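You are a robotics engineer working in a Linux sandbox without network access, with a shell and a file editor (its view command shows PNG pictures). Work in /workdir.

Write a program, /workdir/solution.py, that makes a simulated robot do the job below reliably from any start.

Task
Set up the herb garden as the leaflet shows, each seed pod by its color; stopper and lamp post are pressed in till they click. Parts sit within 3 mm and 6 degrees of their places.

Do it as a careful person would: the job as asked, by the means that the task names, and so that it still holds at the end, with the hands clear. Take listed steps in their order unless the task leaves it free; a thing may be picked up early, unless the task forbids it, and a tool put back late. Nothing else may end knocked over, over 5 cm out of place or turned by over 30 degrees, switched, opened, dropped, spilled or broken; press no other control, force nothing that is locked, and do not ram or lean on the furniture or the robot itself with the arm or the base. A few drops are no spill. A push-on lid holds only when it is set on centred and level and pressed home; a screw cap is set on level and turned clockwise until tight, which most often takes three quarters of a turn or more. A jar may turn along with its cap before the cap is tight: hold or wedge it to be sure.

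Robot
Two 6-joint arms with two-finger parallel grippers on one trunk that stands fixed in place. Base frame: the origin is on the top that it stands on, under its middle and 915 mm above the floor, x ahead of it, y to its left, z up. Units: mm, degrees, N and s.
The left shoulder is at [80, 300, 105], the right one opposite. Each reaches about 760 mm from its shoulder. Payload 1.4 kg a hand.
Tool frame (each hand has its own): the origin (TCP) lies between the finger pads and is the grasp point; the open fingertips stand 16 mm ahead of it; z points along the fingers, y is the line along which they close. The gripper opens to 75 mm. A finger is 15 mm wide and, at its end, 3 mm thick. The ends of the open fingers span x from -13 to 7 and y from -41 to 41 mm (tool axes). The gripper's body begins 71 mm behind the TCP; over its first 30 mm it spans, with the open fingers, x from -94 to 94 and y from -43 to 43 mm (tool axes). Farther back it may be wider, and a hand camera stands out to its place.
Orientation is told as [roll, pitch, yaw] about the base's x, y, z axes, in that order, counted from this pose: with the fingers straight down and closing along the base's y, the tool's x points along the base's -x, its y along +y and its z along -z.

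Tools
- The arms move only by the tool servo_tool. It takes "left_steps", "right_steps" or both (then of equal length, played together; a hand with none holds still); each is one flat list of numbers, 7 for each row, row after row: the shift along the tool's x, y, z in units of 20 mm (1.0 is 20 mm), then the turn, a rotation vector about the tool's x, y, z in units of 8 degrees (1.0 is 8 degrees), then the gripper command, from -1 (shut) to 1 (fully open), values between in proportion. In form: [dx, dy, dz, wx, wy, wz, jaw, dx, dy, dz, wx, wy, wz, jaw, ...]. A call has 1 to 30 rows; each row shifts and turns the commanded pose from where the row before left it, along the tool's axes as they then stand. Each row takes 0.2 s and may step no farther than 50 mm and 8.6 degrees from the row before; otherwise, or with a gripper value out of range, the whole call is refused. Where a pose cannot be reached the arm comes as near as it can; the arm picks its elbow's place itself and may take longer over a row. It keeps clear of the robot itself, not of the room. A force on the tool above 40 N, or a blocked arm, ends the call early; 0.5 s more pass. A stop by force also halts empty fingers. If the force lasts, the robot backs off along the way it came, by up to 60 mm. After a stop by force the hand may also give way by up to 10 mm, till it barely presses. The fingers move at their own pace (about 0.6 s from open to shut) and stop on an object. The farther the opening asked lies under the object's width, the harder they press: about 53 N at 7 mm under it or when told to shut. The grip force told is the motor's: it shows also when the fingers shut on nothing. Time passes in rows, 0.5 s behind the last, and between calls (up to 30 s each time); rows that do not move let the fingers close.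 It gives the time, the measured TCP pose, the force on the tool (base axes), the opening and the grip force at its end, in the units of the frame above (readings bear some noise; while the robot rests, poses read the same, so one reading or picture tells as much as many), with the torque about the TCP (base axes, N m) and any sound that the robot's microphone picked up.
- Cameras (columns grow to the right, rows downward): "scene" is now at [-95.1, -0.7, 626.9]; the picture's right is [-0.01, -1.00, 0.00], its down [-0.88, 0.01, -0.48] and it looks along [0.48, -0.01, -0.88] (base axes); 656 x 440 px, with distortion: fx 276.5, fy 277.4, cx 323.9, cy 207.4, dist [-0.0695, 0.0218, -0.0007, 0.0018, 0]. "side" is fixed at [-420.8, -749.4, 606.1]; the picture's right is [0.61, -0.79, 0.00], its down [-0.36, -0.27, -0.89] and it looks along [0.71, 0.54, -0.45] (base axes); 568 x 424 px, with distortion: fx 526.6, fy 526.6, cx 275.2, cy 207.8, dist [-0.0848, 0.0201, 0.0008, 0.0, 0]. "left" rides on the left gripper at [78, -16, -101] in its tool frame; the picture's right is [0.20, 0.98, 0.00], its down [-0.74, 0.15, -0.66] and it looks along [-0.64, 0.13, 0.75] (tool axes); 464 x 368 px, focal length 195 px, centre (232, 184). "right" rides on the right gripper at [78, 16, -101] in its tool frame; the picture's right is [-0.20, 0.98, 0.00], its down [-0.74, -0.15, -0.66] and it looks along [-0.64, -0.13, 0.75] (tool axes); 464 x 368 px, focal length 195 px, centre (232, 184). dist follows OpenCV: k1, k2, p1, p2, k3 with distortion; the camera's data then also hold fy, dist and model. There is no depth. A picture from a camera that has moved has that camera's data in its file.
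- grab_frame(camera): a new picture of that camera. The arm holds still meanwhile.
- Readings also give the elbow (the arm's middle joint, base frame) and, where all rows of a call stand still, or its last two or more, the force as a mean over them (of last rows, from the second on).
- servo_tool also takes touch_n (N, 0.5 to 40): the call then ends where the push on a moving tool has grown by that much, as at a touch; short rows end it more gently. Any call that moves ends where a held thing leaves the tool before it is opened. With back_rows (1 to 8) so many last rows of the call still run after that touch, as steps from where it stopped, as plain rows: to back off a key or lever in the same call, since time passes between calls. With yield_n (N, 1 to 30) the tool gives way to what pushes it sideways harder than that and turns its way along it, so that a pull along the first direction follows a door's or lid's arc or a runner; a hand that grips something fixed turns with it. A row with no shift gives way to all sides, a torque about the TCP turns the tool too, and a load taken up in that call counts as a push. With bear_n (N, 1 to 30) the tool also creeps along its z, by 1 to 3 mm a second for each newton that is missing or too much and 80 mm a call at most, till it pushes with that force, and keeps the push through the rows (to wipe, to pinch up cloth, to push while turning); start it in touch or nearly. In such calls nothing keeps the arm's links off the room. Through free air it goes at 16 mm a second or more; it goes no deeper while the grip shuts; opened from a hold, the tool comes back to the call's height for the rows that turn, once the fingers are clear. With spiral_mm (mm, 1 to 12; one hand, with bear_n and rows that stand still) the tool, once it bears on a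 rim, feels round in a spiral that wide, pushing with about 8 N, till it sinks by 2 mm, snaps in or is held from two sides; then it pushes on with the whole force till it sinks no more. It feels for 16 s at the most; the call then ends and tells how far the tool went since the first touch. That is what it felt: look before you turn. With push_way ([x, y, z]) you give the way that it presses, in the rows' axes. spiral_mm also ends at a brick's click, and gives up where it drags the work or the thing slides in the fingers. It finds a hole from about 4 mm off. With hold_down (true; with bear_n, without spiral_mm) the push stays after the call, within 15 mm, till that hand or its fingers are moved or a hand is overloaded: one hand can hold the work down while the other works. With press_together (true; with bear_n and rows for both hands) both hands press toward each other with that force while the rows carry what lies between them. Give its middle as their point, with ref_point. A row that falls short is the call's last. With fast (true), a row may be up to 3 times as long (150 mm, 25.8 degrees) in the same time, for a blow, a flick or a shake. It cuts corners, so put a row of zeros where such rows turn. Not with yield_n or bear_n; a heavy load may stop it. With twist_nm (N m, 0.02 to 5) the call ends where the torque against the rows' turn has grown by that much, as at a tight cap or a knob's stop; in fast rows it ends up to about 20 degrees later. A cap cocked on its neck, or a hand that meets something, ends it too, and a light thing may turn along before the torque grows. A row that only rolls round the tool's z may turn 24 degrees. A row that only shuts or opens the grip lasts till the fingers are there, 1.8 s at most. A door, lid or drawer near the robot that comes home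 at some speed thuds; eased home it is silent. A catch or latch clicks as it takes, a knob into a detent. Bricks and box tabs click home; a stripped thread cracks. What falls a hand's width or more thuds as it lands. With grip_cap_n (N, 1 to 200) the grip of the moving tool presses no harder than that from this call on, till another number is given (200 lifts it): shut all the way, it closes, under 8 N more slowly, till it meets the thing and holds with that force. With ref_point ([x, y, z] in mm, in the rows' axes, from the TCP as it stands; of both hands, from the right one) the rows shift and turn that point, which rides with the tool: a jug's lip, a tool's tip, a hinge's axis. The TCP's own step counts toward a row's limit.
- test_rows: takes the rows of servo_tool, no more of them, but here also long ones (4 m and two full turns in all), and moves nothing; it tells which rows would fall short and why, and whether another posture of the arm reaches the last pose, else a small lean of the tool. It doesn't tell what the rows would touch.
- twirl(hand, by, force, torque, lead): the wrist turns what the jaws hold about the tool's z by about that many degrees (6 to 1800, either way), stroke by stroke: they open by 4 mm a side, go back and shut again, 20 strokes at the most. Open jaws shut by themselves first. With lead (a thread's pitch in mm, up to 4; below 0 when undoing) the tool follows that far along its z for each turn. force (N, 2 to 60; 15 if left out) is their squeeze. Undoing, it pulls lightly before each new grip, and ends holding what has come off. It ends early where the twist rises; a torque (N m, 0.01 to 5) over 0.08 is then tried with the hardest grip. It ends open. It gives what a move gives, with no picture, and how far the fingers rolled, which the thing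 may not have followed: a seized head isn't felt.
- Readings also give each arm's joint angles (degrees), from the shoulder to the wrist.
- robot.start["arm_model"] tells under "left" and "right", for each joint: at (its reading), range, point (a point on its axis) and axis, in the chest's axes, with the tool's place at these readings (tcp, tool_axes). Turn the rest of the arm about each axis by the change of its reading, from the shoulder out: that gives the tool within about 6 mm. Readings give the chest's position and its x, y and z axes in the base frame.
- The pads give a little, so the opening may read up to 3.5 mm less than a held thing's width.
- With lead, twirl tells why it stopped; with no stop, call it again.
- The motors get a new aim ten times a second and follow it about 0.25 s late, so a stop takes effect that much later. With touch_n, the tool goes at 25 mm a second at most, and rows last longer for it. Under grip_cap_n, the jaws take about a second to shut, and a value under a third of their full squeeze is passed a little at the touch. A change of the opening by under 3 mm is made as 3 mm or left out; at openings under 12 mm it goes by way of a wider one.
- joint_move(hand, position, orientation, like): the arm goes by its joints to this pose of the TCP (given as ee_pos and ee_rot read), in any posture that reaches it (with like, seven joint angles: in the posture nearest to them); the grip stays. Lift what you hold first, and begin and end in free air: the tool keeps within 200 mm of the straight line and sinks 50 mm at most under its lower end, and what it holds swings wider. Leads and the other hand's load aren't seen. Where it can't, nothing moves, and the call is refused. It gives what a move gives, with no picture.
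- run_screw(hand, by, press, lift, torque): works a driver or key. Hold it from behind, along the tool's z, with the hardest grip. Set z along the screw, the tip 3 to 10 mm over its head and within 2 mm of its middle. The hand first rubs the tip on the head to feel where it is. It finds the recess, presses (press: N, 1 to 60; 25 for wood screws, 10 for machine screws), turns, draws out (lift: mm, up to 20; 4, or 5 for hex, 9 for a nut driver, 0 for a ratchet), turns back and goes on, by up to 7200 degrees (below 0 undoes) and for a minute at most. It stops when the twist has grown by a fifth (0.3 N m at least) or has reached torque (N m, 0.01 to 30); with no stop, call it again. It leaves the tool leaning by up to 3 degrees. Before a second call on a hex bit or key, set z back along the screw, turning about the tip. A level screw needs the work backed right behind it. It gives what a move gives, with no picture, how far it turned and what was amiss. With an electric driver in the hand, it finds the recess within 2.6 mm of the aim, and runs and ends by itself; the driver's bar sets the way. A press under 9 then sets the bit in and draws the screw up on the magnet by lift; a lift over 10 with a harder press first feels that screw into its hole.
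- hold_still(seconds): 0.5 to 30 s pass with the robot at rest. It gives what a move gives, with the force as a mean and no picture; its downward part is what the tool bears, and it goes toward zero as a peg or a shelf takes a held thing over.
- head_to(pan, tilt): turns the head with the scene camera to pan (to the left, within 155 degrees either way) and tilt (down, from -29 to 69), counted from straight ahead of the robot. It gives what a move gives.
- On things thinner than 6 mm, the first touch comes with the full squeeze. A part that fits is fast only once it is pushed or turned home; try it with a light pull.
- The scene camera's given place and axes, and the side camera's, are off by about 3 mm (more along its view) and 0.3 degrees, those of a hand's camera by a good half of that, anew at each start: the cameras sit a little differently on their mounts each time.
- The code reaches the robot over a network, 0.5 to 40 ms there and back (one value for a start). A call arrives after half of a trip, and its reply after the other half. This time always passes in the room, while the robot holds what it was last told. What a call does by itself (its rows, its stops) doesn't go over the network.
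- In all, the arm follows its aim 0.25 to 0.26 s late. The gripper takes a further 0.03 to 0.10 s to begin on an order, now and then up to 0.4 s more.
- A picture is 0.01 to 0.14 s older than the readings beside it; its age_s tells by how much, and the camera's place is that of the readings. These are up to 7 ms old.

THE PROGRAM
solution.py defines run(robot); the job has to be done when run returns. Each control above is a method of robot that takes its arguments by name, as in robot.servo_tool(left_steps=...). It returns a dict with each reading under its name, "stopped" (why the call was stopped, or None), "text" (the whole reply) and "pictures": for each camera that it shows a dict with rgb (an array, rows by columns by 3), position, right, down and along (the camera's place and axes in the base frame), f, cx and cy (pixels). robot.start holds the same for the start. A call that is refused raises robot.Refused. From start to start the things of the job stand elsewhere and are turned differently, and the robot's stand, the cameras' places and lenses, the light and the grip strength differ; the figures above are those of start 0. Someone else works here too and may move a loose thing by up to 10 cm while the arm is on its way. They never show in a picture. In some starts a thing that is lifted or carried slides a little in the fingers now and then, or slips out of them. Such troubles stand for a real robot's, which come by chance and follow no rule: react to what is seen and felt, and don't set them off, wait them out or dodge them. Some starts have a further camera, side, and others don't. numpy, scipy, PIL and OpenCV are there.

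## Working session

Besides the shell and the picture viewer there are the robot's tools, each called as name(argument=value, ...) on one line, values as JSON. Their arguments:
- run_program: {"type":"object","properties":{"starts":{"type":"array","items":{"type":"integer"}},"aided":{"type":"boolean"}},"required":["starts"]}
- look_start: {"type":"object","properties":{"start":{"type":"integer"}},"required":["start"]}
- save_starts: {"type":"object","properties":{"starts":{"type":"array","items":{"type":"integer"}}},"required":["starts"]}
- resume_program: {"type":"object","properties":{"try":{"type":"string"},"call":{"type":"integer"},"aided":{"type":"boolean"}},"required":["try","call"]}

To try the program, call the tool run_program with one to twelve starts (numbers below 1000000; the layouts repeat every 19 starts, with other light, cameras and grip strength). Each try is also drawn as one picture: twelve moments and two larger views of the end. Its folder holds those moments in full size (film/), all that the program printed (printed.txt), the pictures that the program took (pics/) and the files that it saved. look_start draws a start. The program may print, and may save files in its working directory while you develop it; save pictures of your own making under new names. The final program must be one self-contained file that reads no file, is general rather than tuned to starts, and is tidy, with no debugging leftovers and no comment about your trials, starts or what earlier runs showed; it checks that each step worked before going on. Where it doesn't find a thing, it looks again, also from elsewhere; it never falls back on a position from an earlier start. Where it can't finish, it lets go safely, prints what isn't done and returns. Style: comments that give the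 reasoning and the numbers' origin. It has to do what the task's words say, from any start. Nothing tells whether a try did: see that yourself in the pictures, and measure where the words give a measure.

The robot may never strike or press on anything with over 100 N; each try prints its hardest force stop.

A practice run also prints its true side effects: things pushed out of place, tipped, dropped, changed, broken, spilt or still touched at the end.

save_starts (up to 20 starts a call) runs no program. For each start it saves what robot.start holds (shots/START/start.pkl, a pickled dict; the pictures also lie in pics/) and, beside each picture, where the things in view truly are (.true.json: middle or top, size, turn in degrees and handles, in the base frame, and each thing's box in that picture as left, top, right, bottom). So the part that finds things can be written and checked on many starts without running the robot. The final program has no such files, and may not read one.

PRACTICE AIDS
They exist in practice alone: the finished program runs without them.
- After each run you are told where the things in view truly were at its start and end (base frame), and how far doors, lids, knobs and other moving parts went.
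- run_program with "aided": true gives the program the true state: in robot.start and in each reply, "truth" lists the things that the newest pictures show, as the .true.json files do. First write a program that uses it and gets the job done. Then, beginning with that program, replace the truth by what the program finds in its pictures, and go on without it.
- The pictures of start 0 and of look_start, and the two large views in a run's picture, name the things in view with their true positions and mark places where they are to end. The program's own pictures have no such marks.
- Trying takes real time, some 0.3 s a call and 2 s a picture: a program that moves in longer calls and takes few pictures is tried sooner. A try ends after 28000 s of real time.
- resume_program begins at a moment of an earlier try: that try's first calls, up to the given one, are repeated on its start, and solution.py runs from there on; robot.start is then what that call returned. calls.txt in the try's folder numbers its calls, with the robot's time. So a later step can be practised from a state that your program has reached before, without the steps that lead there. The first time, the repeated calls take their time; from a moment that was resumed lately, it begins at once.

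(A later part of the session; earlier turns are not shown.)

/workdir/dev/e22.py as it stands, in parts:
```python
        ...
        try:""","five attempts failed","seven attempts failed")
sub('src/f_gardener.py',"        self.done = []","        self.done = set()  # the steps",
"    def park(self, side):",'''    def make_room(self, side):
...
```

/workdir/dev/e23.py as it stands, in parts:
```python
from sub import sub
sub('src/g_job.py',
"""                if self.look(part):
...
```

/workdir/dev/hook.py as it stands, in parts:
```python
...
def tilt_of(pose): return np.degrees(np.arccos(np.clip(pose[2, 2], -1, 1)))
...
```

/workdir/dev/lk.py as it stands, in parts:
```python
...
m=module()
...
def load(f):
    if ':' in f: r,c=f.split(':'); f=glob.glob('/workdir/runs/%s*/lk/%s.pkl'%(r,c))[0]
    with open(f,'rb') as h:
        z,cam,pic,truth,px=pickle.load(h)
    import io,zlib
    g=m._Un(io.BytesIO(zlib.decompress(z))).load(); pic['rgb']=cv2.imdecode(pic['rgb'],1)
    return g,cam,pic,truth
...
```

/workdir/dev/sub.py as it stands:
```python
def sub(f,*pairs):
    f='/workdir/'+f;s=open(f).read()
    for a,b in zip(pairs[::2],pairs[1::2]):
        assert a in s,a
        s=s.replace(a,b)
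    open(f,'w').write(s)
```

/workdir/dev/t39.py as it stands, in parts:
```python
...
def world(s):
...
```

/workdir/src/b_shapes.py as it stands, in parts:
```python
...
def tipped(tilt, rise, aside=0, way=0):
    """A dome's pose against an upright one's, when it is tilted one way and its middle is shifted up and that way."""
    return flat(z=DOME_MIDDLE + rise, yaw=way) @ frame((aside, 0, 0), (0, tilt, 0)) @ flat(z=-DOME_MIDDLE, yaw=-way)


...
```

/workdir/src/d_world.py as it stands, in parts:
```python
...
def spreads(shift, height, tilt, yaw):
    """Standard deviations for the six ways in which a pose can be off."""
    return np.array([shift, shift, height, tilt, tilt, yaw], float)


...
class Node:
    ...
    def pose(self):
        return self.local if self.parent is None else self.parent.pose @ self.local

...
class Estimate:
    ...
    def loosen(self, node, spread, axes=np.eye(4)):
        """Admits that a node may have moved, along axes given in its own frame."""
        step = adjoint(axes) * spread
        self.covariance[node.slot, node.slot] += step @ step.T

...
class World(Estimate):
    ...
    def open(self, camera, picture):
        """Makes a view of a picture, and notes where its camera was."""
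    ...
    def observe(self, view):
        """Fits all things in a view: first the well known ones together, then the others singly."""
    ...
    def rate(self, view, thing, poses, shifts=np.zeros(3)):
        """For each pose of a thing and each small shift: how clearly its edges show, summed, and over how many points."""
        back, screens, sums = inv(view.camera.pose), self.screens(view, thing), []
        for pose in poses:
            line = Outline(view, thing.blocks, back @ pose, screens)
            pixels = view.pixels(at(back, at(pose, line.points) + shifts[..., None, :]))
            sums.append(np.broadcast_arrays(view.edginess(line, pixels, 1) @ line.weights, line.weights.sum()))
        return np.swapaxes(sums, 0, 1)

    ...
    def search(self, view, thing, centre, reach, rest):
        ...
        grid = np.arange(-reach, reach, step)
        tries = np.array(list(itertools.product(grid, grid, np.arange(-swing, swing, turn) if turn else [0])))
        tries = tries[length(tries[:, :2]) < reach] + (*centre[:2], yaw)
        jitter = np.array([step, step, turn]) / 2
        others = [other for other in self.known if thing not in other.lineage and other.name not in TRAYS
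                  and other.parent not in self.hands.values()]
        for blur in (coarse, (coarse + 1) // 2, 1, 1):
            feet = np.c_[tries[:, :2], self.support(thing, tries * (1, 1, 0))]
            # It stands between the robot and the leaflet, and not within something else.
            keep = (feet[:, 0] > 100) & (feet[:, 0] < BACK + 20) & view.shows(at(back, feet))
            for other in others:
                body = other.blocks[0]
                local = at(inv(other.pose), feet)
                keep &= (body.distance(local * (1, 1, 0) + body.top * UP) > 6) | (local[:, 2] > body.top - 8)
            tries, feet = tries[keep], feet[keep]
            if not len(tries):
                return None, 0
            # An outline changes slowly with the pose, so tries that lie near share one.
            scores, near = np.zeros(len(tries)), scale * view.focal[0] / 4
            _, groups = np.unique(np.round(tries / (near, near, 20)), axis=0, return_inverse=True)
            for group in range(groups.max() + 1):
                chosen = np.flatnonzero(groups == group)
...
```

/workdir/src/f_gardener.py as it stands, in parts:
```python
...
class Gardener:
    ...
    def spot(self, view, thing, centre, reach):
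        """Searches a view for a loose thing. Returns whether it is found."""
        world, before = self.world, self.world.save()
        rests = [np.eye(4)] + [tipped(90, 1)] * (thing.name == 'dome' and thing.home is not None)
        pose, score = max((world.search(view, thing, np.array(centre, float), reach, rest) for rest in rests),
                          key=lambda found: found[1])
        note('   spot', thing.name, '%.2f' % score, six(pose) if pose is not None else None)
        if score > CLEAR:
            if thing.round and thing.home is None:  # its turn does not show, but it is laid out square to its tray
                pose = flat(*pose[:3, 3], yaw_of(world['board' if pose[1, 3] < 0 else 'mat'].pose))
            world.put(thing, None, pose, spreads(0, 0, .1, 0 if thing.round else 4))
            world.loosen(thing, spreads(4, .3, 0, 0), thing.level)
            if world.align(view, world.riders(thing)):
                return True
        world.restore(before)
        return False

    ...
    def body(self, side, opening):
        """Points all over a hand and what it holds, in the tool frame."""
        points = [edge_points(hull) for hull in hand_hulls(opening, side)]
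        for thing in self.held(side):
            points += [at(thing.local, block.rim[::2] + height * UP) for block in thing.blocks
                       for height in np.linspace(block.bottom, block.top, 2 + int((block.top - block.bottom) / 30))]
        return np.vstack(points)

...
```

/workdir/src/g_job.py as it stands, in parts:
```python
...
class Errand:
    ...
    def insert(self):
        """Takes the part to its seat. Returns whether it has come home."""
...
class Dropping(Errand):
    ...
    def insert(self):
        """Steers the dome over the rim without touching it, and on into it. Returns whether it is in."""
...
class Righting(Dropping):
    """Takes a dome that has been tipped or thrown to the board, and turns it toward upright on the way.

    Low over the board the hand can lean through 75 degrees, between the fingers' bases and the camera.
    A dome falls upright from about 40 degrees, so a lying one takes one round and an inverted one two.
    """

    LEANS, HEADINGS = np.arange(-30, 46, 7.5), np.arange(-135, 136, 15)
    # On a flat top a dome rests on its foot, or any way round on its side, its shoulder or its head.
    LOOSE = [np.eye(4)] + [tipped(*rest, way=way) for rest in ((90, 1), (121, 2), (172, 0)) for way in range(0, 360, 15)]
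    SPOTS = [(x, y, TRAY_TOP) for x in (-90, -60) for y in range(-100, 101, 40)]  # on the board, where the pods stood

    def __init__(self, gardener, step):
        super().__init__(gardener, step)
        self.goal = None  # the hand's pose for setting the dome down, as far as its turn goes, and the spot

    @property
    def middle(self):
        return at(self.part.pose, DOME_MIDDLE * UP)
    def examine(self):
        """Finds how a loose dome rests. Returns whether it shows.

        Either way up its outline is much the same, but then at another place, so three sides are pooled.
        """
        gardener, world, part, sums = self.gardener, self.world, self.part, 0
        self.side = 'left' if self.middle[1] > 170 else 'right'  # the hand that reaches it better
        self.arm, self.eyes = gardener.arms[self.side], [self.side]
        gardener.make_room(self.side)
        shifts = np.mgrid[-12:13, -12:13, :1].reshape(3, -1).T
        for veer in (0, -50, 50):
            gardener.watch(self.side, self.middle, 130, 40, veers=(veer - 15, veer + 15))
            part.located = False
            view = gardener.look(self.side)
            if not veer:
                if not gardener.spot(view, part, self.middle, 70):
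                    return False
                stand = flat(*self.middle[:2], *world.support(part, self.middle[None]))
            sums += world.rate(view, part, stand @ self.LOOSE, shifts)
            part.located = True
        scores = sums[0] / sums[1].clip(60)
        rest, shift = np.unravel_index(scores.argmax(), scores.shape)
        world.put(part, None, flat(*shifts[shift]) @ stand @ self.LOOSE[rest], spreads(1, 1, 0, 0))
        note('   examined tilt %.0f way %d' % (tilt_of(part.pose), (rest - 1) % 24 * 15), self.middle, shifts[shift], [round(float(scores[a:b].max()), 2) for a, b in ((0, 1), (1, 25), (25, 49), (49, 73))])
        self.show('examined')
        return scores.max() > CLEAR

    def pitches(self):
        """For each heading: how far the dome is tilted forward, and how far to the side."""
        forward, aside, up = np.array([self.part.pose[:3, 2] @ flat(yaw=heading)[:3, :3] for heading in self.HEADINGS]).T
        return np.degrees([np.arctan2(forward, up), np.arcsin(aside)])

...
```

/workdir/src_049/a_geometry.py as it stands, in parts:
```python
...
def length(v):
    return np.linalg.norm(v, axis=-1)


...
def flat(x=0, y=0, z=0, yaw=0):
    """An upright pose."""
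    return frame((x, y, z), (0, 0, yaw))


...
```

```bash
cd /workdir && cat > /tmp/ed3.py <<'E'
from sub import sub
sub('src/d_world.py',"(local[:, 2] > body.top - 8)","(local[:, 2] > max(body.top - 8, 2))",
"# It stands between the robot and the leaflet, and not within something else.","# It stands between the robot and the leaflet, and beside or over other things, not within them.",
'"""For each pose of a thing and each small shift: how clearly its edges show, summed, and over how many points."""','"""For each pose of a thing and each shift: how clearly its edges show, summed, and over how many points."""')
sub('src/f_gardener.py',"if thing.round and thing.home is None:  # its turn does not show, but it is laid out square to its tray","if thing.round and pose[2, 2] > .99:  # its turn does not show, but it is laid out square to its tray")
sub('src/g_job.py',
"    LOOSE = [np.eye(4)] + [tipped(*rest, way=way) for rest in ((90, 1), (121, 2), (172, 0)) for way in range(0, 360, 15)]",
"""    LOOSE = [np.eye(4)] + [tipped(*rest, way=way) for rest in ((90, 1), (121, 2), (172, 0))
                           for way in range(0, 360, 15)]""",
"""        forward, aside, up = np.array([self.part.pose[:3, 2] @ flat(yaw=heading)[:3, :3] for heading in self.HEADINGS]).T
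""","""        axis = self.part.pose[:3, 2]
        forward, aside, up = np.array([axis @ flat(yaw=heading)[:3, :3] for heading in self.HEADINGS]).T
""",
"""self.LOOSE[rest], spreads(1, 1, 0, 0))
""","""self.LOOSE[rest], np.zeros(6))
        world.loosen(part, spreads(1.5, .3, 0, 0), part.level)
""")
E
PYTHONPATH=/workdir/dev python /tmp/ed3.py && cat > dev/t101.py <<'E'
# in-pod poll with all rests on recorded looks (own dome, and neighbours in the last poll view)
import sys,time; sys.path.insert(0,'dev')
from lk import *
from multiprocessing import Pool
m.note=lambda *a,**k:None
D=m.Dropping; T=np.array([m.tilt_of(r) for r in D.RESTS]).round()
def one(k):
    try: g,cam,pic,truth=load(k)
    except Exception as e: return []
    w=g.world; domes=[t for t in w.things if t.name=='dome' and t.parent is not None and 'pod' in t.parent.name]
    own=[t for t in domes if not t.located]
    v=w.open(cam,pic); w.observe(v); out=[]
    for d in domes:
        if d not in own and len(domes)<5: continue
        seat=d.parent.pose@m.flat(0,0,m.POD_FLOOR); r=m.length(seat[:3,3]-v.camera.place)
        if r>230: continue
        s=w.rate(v,d,seat@D.RESTS); sc=s[0]/s[1].clip(20)
        t=min((t for t in truth if 'dome' in t['name']),key=lambda t:m.length(np.array(t['centre'])-seat[:3,3]-14*m.UP))
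        if m.length(np.array(t['centre'])-seat[:3,3]-14*m.UP)>16: tilt=-1
        else: tilt=t['tilt']
        out.append((k,cam,d in own,int(r),tilt,[round(float(sc[T==x].max()),2) for x in np.unique(T)],int(s[1][4])))
    return out
if __name__=='__main__':
    jobs=[]
    for run in sorted(sum((glob.glob('runs/%s*'%r) for r in ('048','043','038_start122','038_start123','038_start128','041_start200','041_start209','041_start210')),[])):
        L=open(run+'/out.txt').read().split('\n')
        for l in L:
            s=l.split()
            if s[:1]==['look']: n=s[1]
            if s[:1]==['poll']: jobs.append('%s:%s'%(run[5:],n))
    R=sum(Pool(2).map(one,jobs),[]); pickle.dump(R,open('dev/t101.pkl','wb'))
    print(np.unique(T))
    for own in (True,False):
        U=[r for r in R if r[2]==own and 0<=r[4]<6]; lead=np.array([r[5][0]-max(r[5][1:]) for r in U]); old=np.array([r[5][0]-max(r[5][1:4]) for r in U])
        print('own',own,len(U),'lead pct',np.percentile(lead,[0,2,5,10,25,50]).round(2).tolist(),'old',np.percentile(old,[0,2,5,10,25,50]).round(2).tolist())
        for r,l in zip(U,lead):
            if l<.02: print('   ',*r)
    for r in R:
        if not 0<=r[4]<6: print(*r)
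E
timeout 560 python dev/t101.py | cut -c1-150
```

```text
[  0.  19.  23.  46.  66.  90. 102. 172.]
own True 154 lead pct [-0.05, 0.03, 0.05, 0.06, 0.1, 0.13] old [-0.05, 0.03, 0.05, 0.06, 0.1, 0.13]
    041_start200:428 right True 179 0 [0.53, 0.51, 0.53, 0.41, 0.51, 0.37, 0.41, 0.28] 23
    048_start219:349 right True 172 0 [0.55, 0.56, 0.56, 0.37, 0.52, 0.35, 0.37, 0.32] 23
    048_start220:477 left True 154 0 [0.51, 0.55, 0.56, 0.44, 0.44, 0.45, 0.46, 0.22] 32
own False 115 lead pct [-0.37, -0.36, -0.34, -0.32, -0.27, -0.04] old [-0.36, -0.36, -0.34, -0.31, -0.26, -0.03]
    038_start123:548 right False 225 0 [0.24, 0.53, 0.52, 0.27, 0.29, 0.47, 0.38, 0.37] 14
    038_start123:548 right False 217 0 [0.42, 0.45, 0.43, 0.4, 0.4, 0.49, 0.48, 0.23] 14
    038_start123:551 left False 114 0 [0.0, 0.0, 0.0, 0.0, 0.0, 0.0, 0.0, 0.0] 0
    038_start123:551 left False 106 0 [0.0, 0.0, 0.0, 0.0, 0.0, 0.0, 0.0, 0.0] 0
    038_start123:551 left False 103 0 [0.0, 0.0, 0.0, 0.0, 0.0, 0.0, 0.0, 0.0] 0
    038_start123:595 right False 223 0 [0.22, 0.53, 0.51, 0.42, 0.35, 0.37, 0.38, 0.26] 12
    038_start123:595 right False 216 0 [0.33, 0.62, 0.58, 0.46, 0.52, 0.43, 0.52, 0.27] 10
    038_start123:598 left False 120 0 [0.0, 0.0, 0.0, 0.0, 0.0, 0.0, 0.0, 0.0] 0
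    038_start123:598 left False 131 0 [0.0, 0.0, 0.0, 0.0, 0.0, 0.0, 0.0, 0.0] 0
    038_start123:598 left False 128 0 [0.0, 0.0, 0.0, 0.0, 0.0, 0.0, 0.0, 0.0] 0
    038_start123:645 right False 222 0 [0.26, 0.5, 0.44, 0.28, 0.27, 0.37, 0.39, 0.31] 13
    038_start123:645 right False 214 0 [0.42, 0.42, 0.38, 0.4, 0.39, 0.45, 0.49, 0.2] 13
    038_start123:648 left False 127 0 [0.0, 0.0, 0.0, 0.0, 0.0, 0.0, 0.0, 0.0] 0
    038_start123:648 left False 116 0 [0.0, 0.0, 0.0, 0.0, 0.0, 0.0, 0.0, 0.0] 0
    038_start123:648 left False 109 0 [0.0, 0.0, 0.0, 0.0, 0.0, 0.0, 0.0, 0.0] 0
    038_start123:694 right False 223 0 [0.33, 0.54, 0.51, 0.59, 0.45, 0.38, 0.44, 0.27] 12
    038_start123:694 right False 217 0 [0.32, 0.6, 0.58, 0.59, 0.54, 0.43, 0.52, 0.25] 9
    038_start123:697 left False 151 0 [0.0, 0.0, 0.0, 0.04, 0.0, 0.0, 0.0, 0.0] 0
    038_start123:697 left False 131 0 [0.0, 0.0, 0.0, 0.0, 0.0, 0.0, 0.0, 0.0] 0
    038_start128:439 right False 225 0 [0.26, 0.44, 0.41, 0.39, 0.31, 0.29, 0.32, 0.12] 16
    038_start128:442 left False 168 0 [0.0, 0.0, 0.0, 0.0, 0.0, 0.0, 0.0, 0.0] 0
    038_start128:442 left False 169 0 [0.4, 0.31, 0.28, 0.43, 0.14, 0.29, 0.31, 0.1] 32
    038_start128:442 left False 145 0 [0.0, 0.0, 0.0, 0.0, 0.0, 0.0, 0.0, 0.0] 0
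    038_start128:442 left False 128 0 [0.0, 0.0, 0.0, 0.01, 0.02, 0.01, 0.01, 0.01] 0
    038_start128:445 right False 192 0 [0.27, 0.37, 0.33, 0.26, 0.24, 0.22, 0.26, 0.1] 21
    038_start128:445 right False 219 0 [0.29, 0.32, 0.28, 0.22, 0.17, 0.15, 0.19, 0.09] 25
    038_start128:448 left False 169 0 [0.39, 0.26, 0.36, 0.51, 0.47, 0.33, 0.35, 0.29] 13
    038_start128:448 left False 150 0 [0.0, 0.0, 0.0, 0.0, 0.0, 0.0, 0.0, 0.0] 0
    041_start209:482 right False 218 0 [0.48, 0.51, 0.48, 0.51, 0.43, 0.49, 0.49, 0.19] 13
    041_start209:482 right False 225 0 [0.28, 0.54, 0.49, 0.48, 0.35, 0.41, 0.4, 0.26] 12
    041_start209:485 left False 113 0 [0.0, 0.0, 0.0, 0.0, 0.0, 0.0, 0.0, 0.0] 0
    041_start209:485 left False 120 0 [0.0, 0.0, 0.0, 0.0, 0.0, 0.0, 0.0, 0.0] 0
    041_start209:485 left False 116 0 [0.0, 0.0, 0.0, 0.0, 0.0, 0.0, 0.0, 0.0] 0
    041_start209:488 right False 189 0 [0.43, 0.49, 0.43, 0.33, 0.18, 0.39, 0.33, 0.21] 20
    041_start209:491 left False 142 0 [0.0, 0.0, 0.0, 0.0, 0.0, 0.0, 0.0, 0.0] 0
    041_start209:491 left False 160 0 [0.0, 0.0, 0.0, 0.0, 0.0, 0.0, 0.0, 0.0] 0
    041_start210:416 right False 223 0 [0.33, 0.51, 0.5, 0.38, 0.38, 0.41, 0.37, 0.23] 16
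    041_start210:419 left False 111 0 [0.0, 0.0, 0.0, 0.0, 0.0, 0.0, 0.0, 0.0] 0
    041_start210:419 left False 130 0 [0.0, 0.0, 0.0, 0.0, 0.0, 0.0, 0.0, 0.0] 0
    041_start210:419 left False 117 0 [0.0, 0.0, 0.0, 0.0, 0.0, 0.0, 0.0, 0.0] 0
    041_start210:425 left False 145 0 [0.0, 0.0, 0.0, 0.0, 0.0, 0.0, 0.0, 0.0] 0
    041_start210:425 left False 164 0 [0.0, 0.0, 0.0, 0.0, 0.0, 0.0, 0.0, 0.0] 0
    041_start210:425 left False 162 0 [0.0, 0.0, 0.0, 0.0, 0.0, 0.0, 0.0, 0.0] 0
    043_start200:408 right False 218 0 [0.2, 0.55, 0.55, 0.35, 0.28, 0.36, 0.34, 0.23] 13
    043_start200:408 right False 212 0 [0.34, 0.55, 0.51, 0.39, 0.41, 0.38, 0.43, 0.17] 10
    043_start202:417 right False 219 0 [0.23, 0.51, 0.52, 0.3, 0.26, 0.33, 0.35, 0.17] 12
    043_start202:417 right False 211 0 [0.25, 0.58, 0.56, 0.31, 0.49, 0.35, 0.44, 0.18] 8
    043_start203:430 right False 217 0 [0.23, 0.38, 0.4, 0.34, 0.29, 0.48, 0.51, 0.3] 5
    043_start203:430 right False 214 0 [0.19, 0.41, 0.41, 0.26, 0.29, 0.36, 0.47, 0.17] 5
    043_start208:423 right False 209 0 [0.31, 0.57, 0.53, 0.42, 0.48, 0.4, 0.47, 0.18] 9
    043_start208:423 right False 216 0 [0.24, 0.6, 0.57, 0.39, 0.41, 0.42, 0.42, 0.29] 13
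    043_start209:446 right False 214 0 [0.34, 0.55, 0.51, 0.47, 0.41, 0.39, 0.48, 0.17] 11
    043_start209:446 right False 221 0 [0.26, 0.57, 0.57, 0.43, 0.37, 0.41, 0.41, 0.23] 13
    043_start212:423 right False 212 0 [0.31, 0.67, 0.65, 0.38, 0.57, 0.45, 0.54, 0.26] 10
    043_start212:423 right False 220 0 [0.22, 0.51, 0.53, 0.34, 0.36, 0.41, 0.38, 0.23] 12
    043_start213:424 right False 221 0 [0.22, 0.53, 0.54, 0.37, 0.32, 0.38, 0.38, 0.21] 12
    043_start213:424 right False 215 0 [0.33, 0.65, 0.6, 0.33, 0.53, 0.47, 0.57, 0.23] 9
    043_start214:406 right False 221 0 [0.36, 0.52, 0.49, 0.42, 0.35, 0.47, 0.38, 0.22] 14
    043_start215:434 right False 214 0 [0.32, 0.55, 0.54, 0.45, 0.38, 0.48, 0.4, 0.23] 14
    043_start215:434 right False 207 0 [0.39, 0.44, 0.45, 0.46, 0.38, 0.41, 0.42, 0.18] 11
    043_start216:426 right False 216 0 [0.23, 0.59, 0.57, 0.41, 0.38, 0.41, 0.4, 0.22] 12
    043_start216:426 right False 209 0 [0.2, 0.52, 0.46, 0.36, 0.5, 0.44, 0.54, 0.23] 7
    043_start217:436 right False 214 0 [0.22, 0.52, 0.52, 0.43, 0.41, 0.38, 0.37, 0.23] 12
    043_start217:436 right False 207 0 [0.33, 0.59, 0.58, 0.46, 0.5, 0.42, 0.46, 0.2] 9
    043_start218:503 right False 219 0 [0.31, 0.46, 0.43, 0.33, 0.33, 0.27, 0.34, 0.16] 17
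    043_start218:506 left False 145 0 [0.2, 0.22, 0.23, 0.21, 0.11, 0.21, 0.15, 0.03] 8
    043_start218:506 left False 124 0 [0.0, 0.0, 0.0, 0.0, 0.0, 0.0, 0.0, 0.0] 0
    043_start218:506 left False 122 0 [0.05, 0.04, 0.05, 0.04, 0.03, 0.05, 0.09, -0.0] 3
    048_start219:442 right False 215 0 [0.23, 0.53, 0.52, 0.36, 0.29, 0.38, 0.39, 0.21] 13
    048_start219:442 right False 208 0 [0.3, 0.6, 0.55, 0.39, 0.52, 0.42, 0.52, 0.25] 9
    048_start220:474 right False 218 0 [0.21, 0.54, 0.55, 0.41, 0.35, 0.43, 0.42, 0.28] 13
    048_start220:474 right False 212 0 [0.35, 0.65, 0.61, 0.48, 0.54, 0.46, 0.56, 0.22] 10
    048_start220:477 left False 174 0 [0.24, 0.37, 0.39, 0.2, 0.1, 0.26, 0.3, 0.15] 7
    048_start220:477 left False 148 0 [0.0, 0.0, 0.0, 0.0, 0.0, 0.0, 0.0, 0.0] 0
    048_start220:480 right False 179 0 [0.54, 0.55, 0.53, 0.4, 0.37, 0.48, 0.43, 0.23] 22
    048_start221:428 right False 216 0 [0.24, 0.58, 0.56, 0.43, 0.4, 0.39, 0.4, 0.28] 12
    048_start221:428 right False 211 0 [0.28, 0.5, 0.46, 0.4, 0.45, 0.42, 0.55, 0.26] 8
    048_start222:422 right False 217 0 [0.22, 0.45, 0.39, 0.33, 0.34, 0.46, 0.43, 0.18] 3
    048_start222:422 right False 216 0 [0.2, 0.48, 0.46, 0.34, 0.38, 0.41, 0.57, 0.2] 5
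    048_start223:458 right False 216 0 [0.29, 0.36, 0.38, 0.25, 0.33, 0.27, 0.29, 0.11] 17
    048_start224:415 right False 219 0 [0.21, 0.48, 0.47, 0.35, 0.33, 0.34, 0.38, 0.17] 12
    048_start224:415 right False 212 0 [0.35, 0.57, 0.53, 0.44, 0.47, 0.47, 0.52, 0.2] 9
    048_start227:421 right False 219 0 [0.22, 0.52, 0.53, 0.32, 0.33, 0.38, 0.39, 0.2] 12
    048_start227:421 right False 211 0 [0.29, 0.5, 0.49, 0.46, 0.45, 0.39, 0.5, 0.22] 9
    048_start228:421 right False 216 0 [0.25, 0.51, 0.48, 0.44, 0.35, 0.44, 0.38, 0.21] 13
    048_start228:421 right False 209 0 [0.33, 0.5, 0.45, 0.44, 0.36, 0.36, 0.44, 0.17] 11
    048_start229:409 right False 214 0 [0.24, 0.52, 0.54, 0.41, 0.32, 0.39, 0.41, 0.18] 13
    048_start229:409 right False 207 0 [0.27, 0.63, 0.57, 0.35, 0.52, 0.4, 0.5, 0.21] 9
    048_start230:409 right False 219 0 [0.26, 0.53, 0.51, 0.43, 0.39, 0.38, 0.41, 0.27] 12
    048_start230:409 right False 213 0 [0.43, 0.48, 0.46, 0.48, 0.42, 0.43, 0.47, 0.17] 12
038_start122:374 right True 185 86 [0.52, 0.65, 0.64, 0.41, 0.62, 0.5, 0.49, 0.31] 22
038_start122:377 left True 167 86 [0.54, 0.48, 0.47, 0.41, 0.4, 0.43, 0.39, 0.31] 30
038_start122:380 right True 161 86 [0.38, 0.49, 0.49, 0.36, 0.37, 0.41, 0.35, 0.19] 29
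038_start122:383 left True 198 86 [0.47, 0.49, 0.51, 0.46, 0.52, 0.5, 0.53, 0.27] 23
038_start122:495 right True 182 65 [0.27, 0.46, 0.49, 0.39, 0.42, 0.44, 0.46, 0.31] 22
038_start122:498 left True 153 65 [0.46, 0.47, 0.46, 0.26, 0.48, 0.48, 0.33, 0.28] 33
038_start122:501 right True 139 65 [0.26, 0.5, 0.5, 0.37, 0.41, 0.41, 0.46, 0.33] 33
038_start122:548 right True 181 170 [0.22, 0.51, 0.51, 0.36, 0.48, 0.47, 0.51, 0.47] 23
038_start122:551 left True 162 170 [0.54, 0.66, 0.65, 0.34, 0.57, 0.48, 0.47, 0.36] 29
038_start122:597 right True 182 172 [0.28, 0.55, 0.54, 0.37, 0.5, 0.41, 0.44, 0.43] 23
038_start122:600 left True 183 172 [0.62, 0.69, 0.7, 0.39, 0.57, 0.51, 0.52, 0.43] 28
038_start122:648 right True 183 102 [0.55, 0.63, 0.63, 0.37, 0.58, 0.49, 0.6, 0.3] 23
038_start122:651 left True 143 102 [0.45, 0.4, 0.41, 0.4, 0.31, 0.3, 0.29, 0.18] 33
038_start122:654 right True 144 102 [0.27, 0.36, 0.41, 0.28, 0.49, 0.29, 0.35, 0.08] 33
038_start122:657 left True 197 102 [0.54, 0.51, 0.53, 0.44, 0.52, 0.43, 0.5, 0.28] 21
038_start123:409 right True 180 24 [0.37, 0.61, 0.65, 0.31, 0.66, 0.45, 0.44, 0.33] 23
038_start123:412 left True 147 24 [0.42, 0.55, 0.55, 0.29, 0.54, 0.44, 0.44, 0.33] 33
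038_start123:548 right True 177 172 [0.21, 0.59, 0.6, 0.3, 0.46, 0.36, 0.4, 0.45] 22
038_start123:551 left True 141 172 [0.42, 0.49, 0.49, 0.36, 0.4, 0.41, 0.4, 0.28] 32
038_start123:595 right True 179 170 [0.21, 0.55, 0.54, 0.35, 0.57, 0.53, 0.53, 0.55] 22
038_start123:598 left True 159 170 [0.44, 0.44, 0.44, 0.33, 0.38, 0.31, 0.33, 0.25] 31
038_start123:645 right True 174 172 [0.21, 0.57, 0.57, 0.28, 0.51, 0.42, 0.38, 0.47] 23
038_start123:648 left True 141 172 [0.5, 0.48, 0.47, 0.32, 0.43, 0.4, 0.41, 0.26] 33
038_start123:694 right True 185 177 [0.6, 0.69, 0.69, 0.51, 0.68, 0.45, 0.5, 0.54] 23
038_start123:697 left True 170 177 [0.37, 0.56, 0.55, 0.36, 0.48, 0.45, 0.44, 0.27] 28
038_start128:439 right True 182 -1 [0.43, 0.44, 0.48, 0.68, 0.42, 0.47, 0.53, 0.16] 24
038_start128:442 left True 147 -1 [0.33, 0.43, 0.46, 0.49, 0.38, 0.46, 0.52, 0.18] 31
038_start128:445 right True 146 -1 [0.17, 0.22, 0.24, 0.42, 0.28, 0.32, 0.4, 0.14] 33
038_start128:448 left True 193 -1 [0.35, 0.43, 0.45, 0.67, 0.3, 0.49, 0.58, 0.03] 23
041_start200:377 right True 178 -1 [0.21, 0.37, 0.38, 0.63, 0.4, 0.47, 0.53, 0.18] 23
041_start200:380 left True 154 -1 [0.2, 0.37, 0.34, 0.42, 0.24, 0.43, 0.48, 0.04] 32
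041_start200:383 right True 151 -1 [0.26, 0.24, 0.26, 0.4, 0.32, 0.44, 0.47, 0.11] 31
041_start200:386 left True 190 -1 [0.21, 0.37, 0.36, 0.54, 0.3, 0.49, 0.49, 0.15] 26
041_start209:482 right True 182 -1 [0.31, 0.26, 0.28, 0.6, 0.29, 0.42, 0.45, 0.02] 22
041_start209:485 left True 145 -1 [0.3, 0.23, 0.23, 0.45, 0.15, 0.31, 0.38, 0.06] 34
041_start209:488 right True 143 -1 [0.16, 0.2, 0.24, 0.42, 0.24, 0.3, 0.43, 0.1] 33
041_start209:491 left True 187 -1 [0.38, 0.38, 0.41, 0.65, 0.25, 0.45, 0.51, 0.07] 25
041_start210:416 right True 180 -1 [0.33, 0.41, 0.43, 0.63, 0.4, 0.45, 0.53, 0.06] 24
041_start210:419 left True 145 -1 [0.41, 0.44, 0.42, 0.46, 0.3, 0.45, 0.44, 0.14] 33
041_start210:422 right True 158 -1 [0.26, 0.31, 0.34, 0.41, 0.19, 0.31, 0.39, 0.09] 32
041_start210:425 left True 190 -1 [0.44, 0.47, 0.47, 0.55, 0.4, 0.48, 0.56, 0.22] 28
048_start226:363 right True 168 172 [0.44, 0.52, 0.53, 0.28, 0.52, 0.41, 0.35, 0.4] 24
048_start226:366 left True 178 172 [0.48, 0.59, 0.58, 0.31, 0.55, 0.44, 0.47, 0.42] 25
048_start226:421 right True 168 171 [0.42, 0.61, 0.6, 0.31, 0.53, 0.4, 0.38, 0.47] 25
048_start226:424 left True 150 171 [0.48, 0.67, 0.68, 0.31, 0.6, 0.47, 0.48, 0.47] 32
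048_start226:472 right True 162 180 [0.47, 0.58, 0.57, 0.3, 0.53, 0.43, 0.36, 0.45] 25
048_start226:475 left True 166 180 [0.44, 0.64, 0.63, 0.28, 0.51, 0.5, 0.45, 0.44] 32
048_start226:524 right True 167 172 [0.61, 0.64, 0.64, 0.41, 0.57, 0.43, 0.4, 0.43] 25
048_start226:527 left True 138 172 [0.24, 0.54, 0.54, 0.27, 0.43, 0.43, 0.42, 0.39] 34
```

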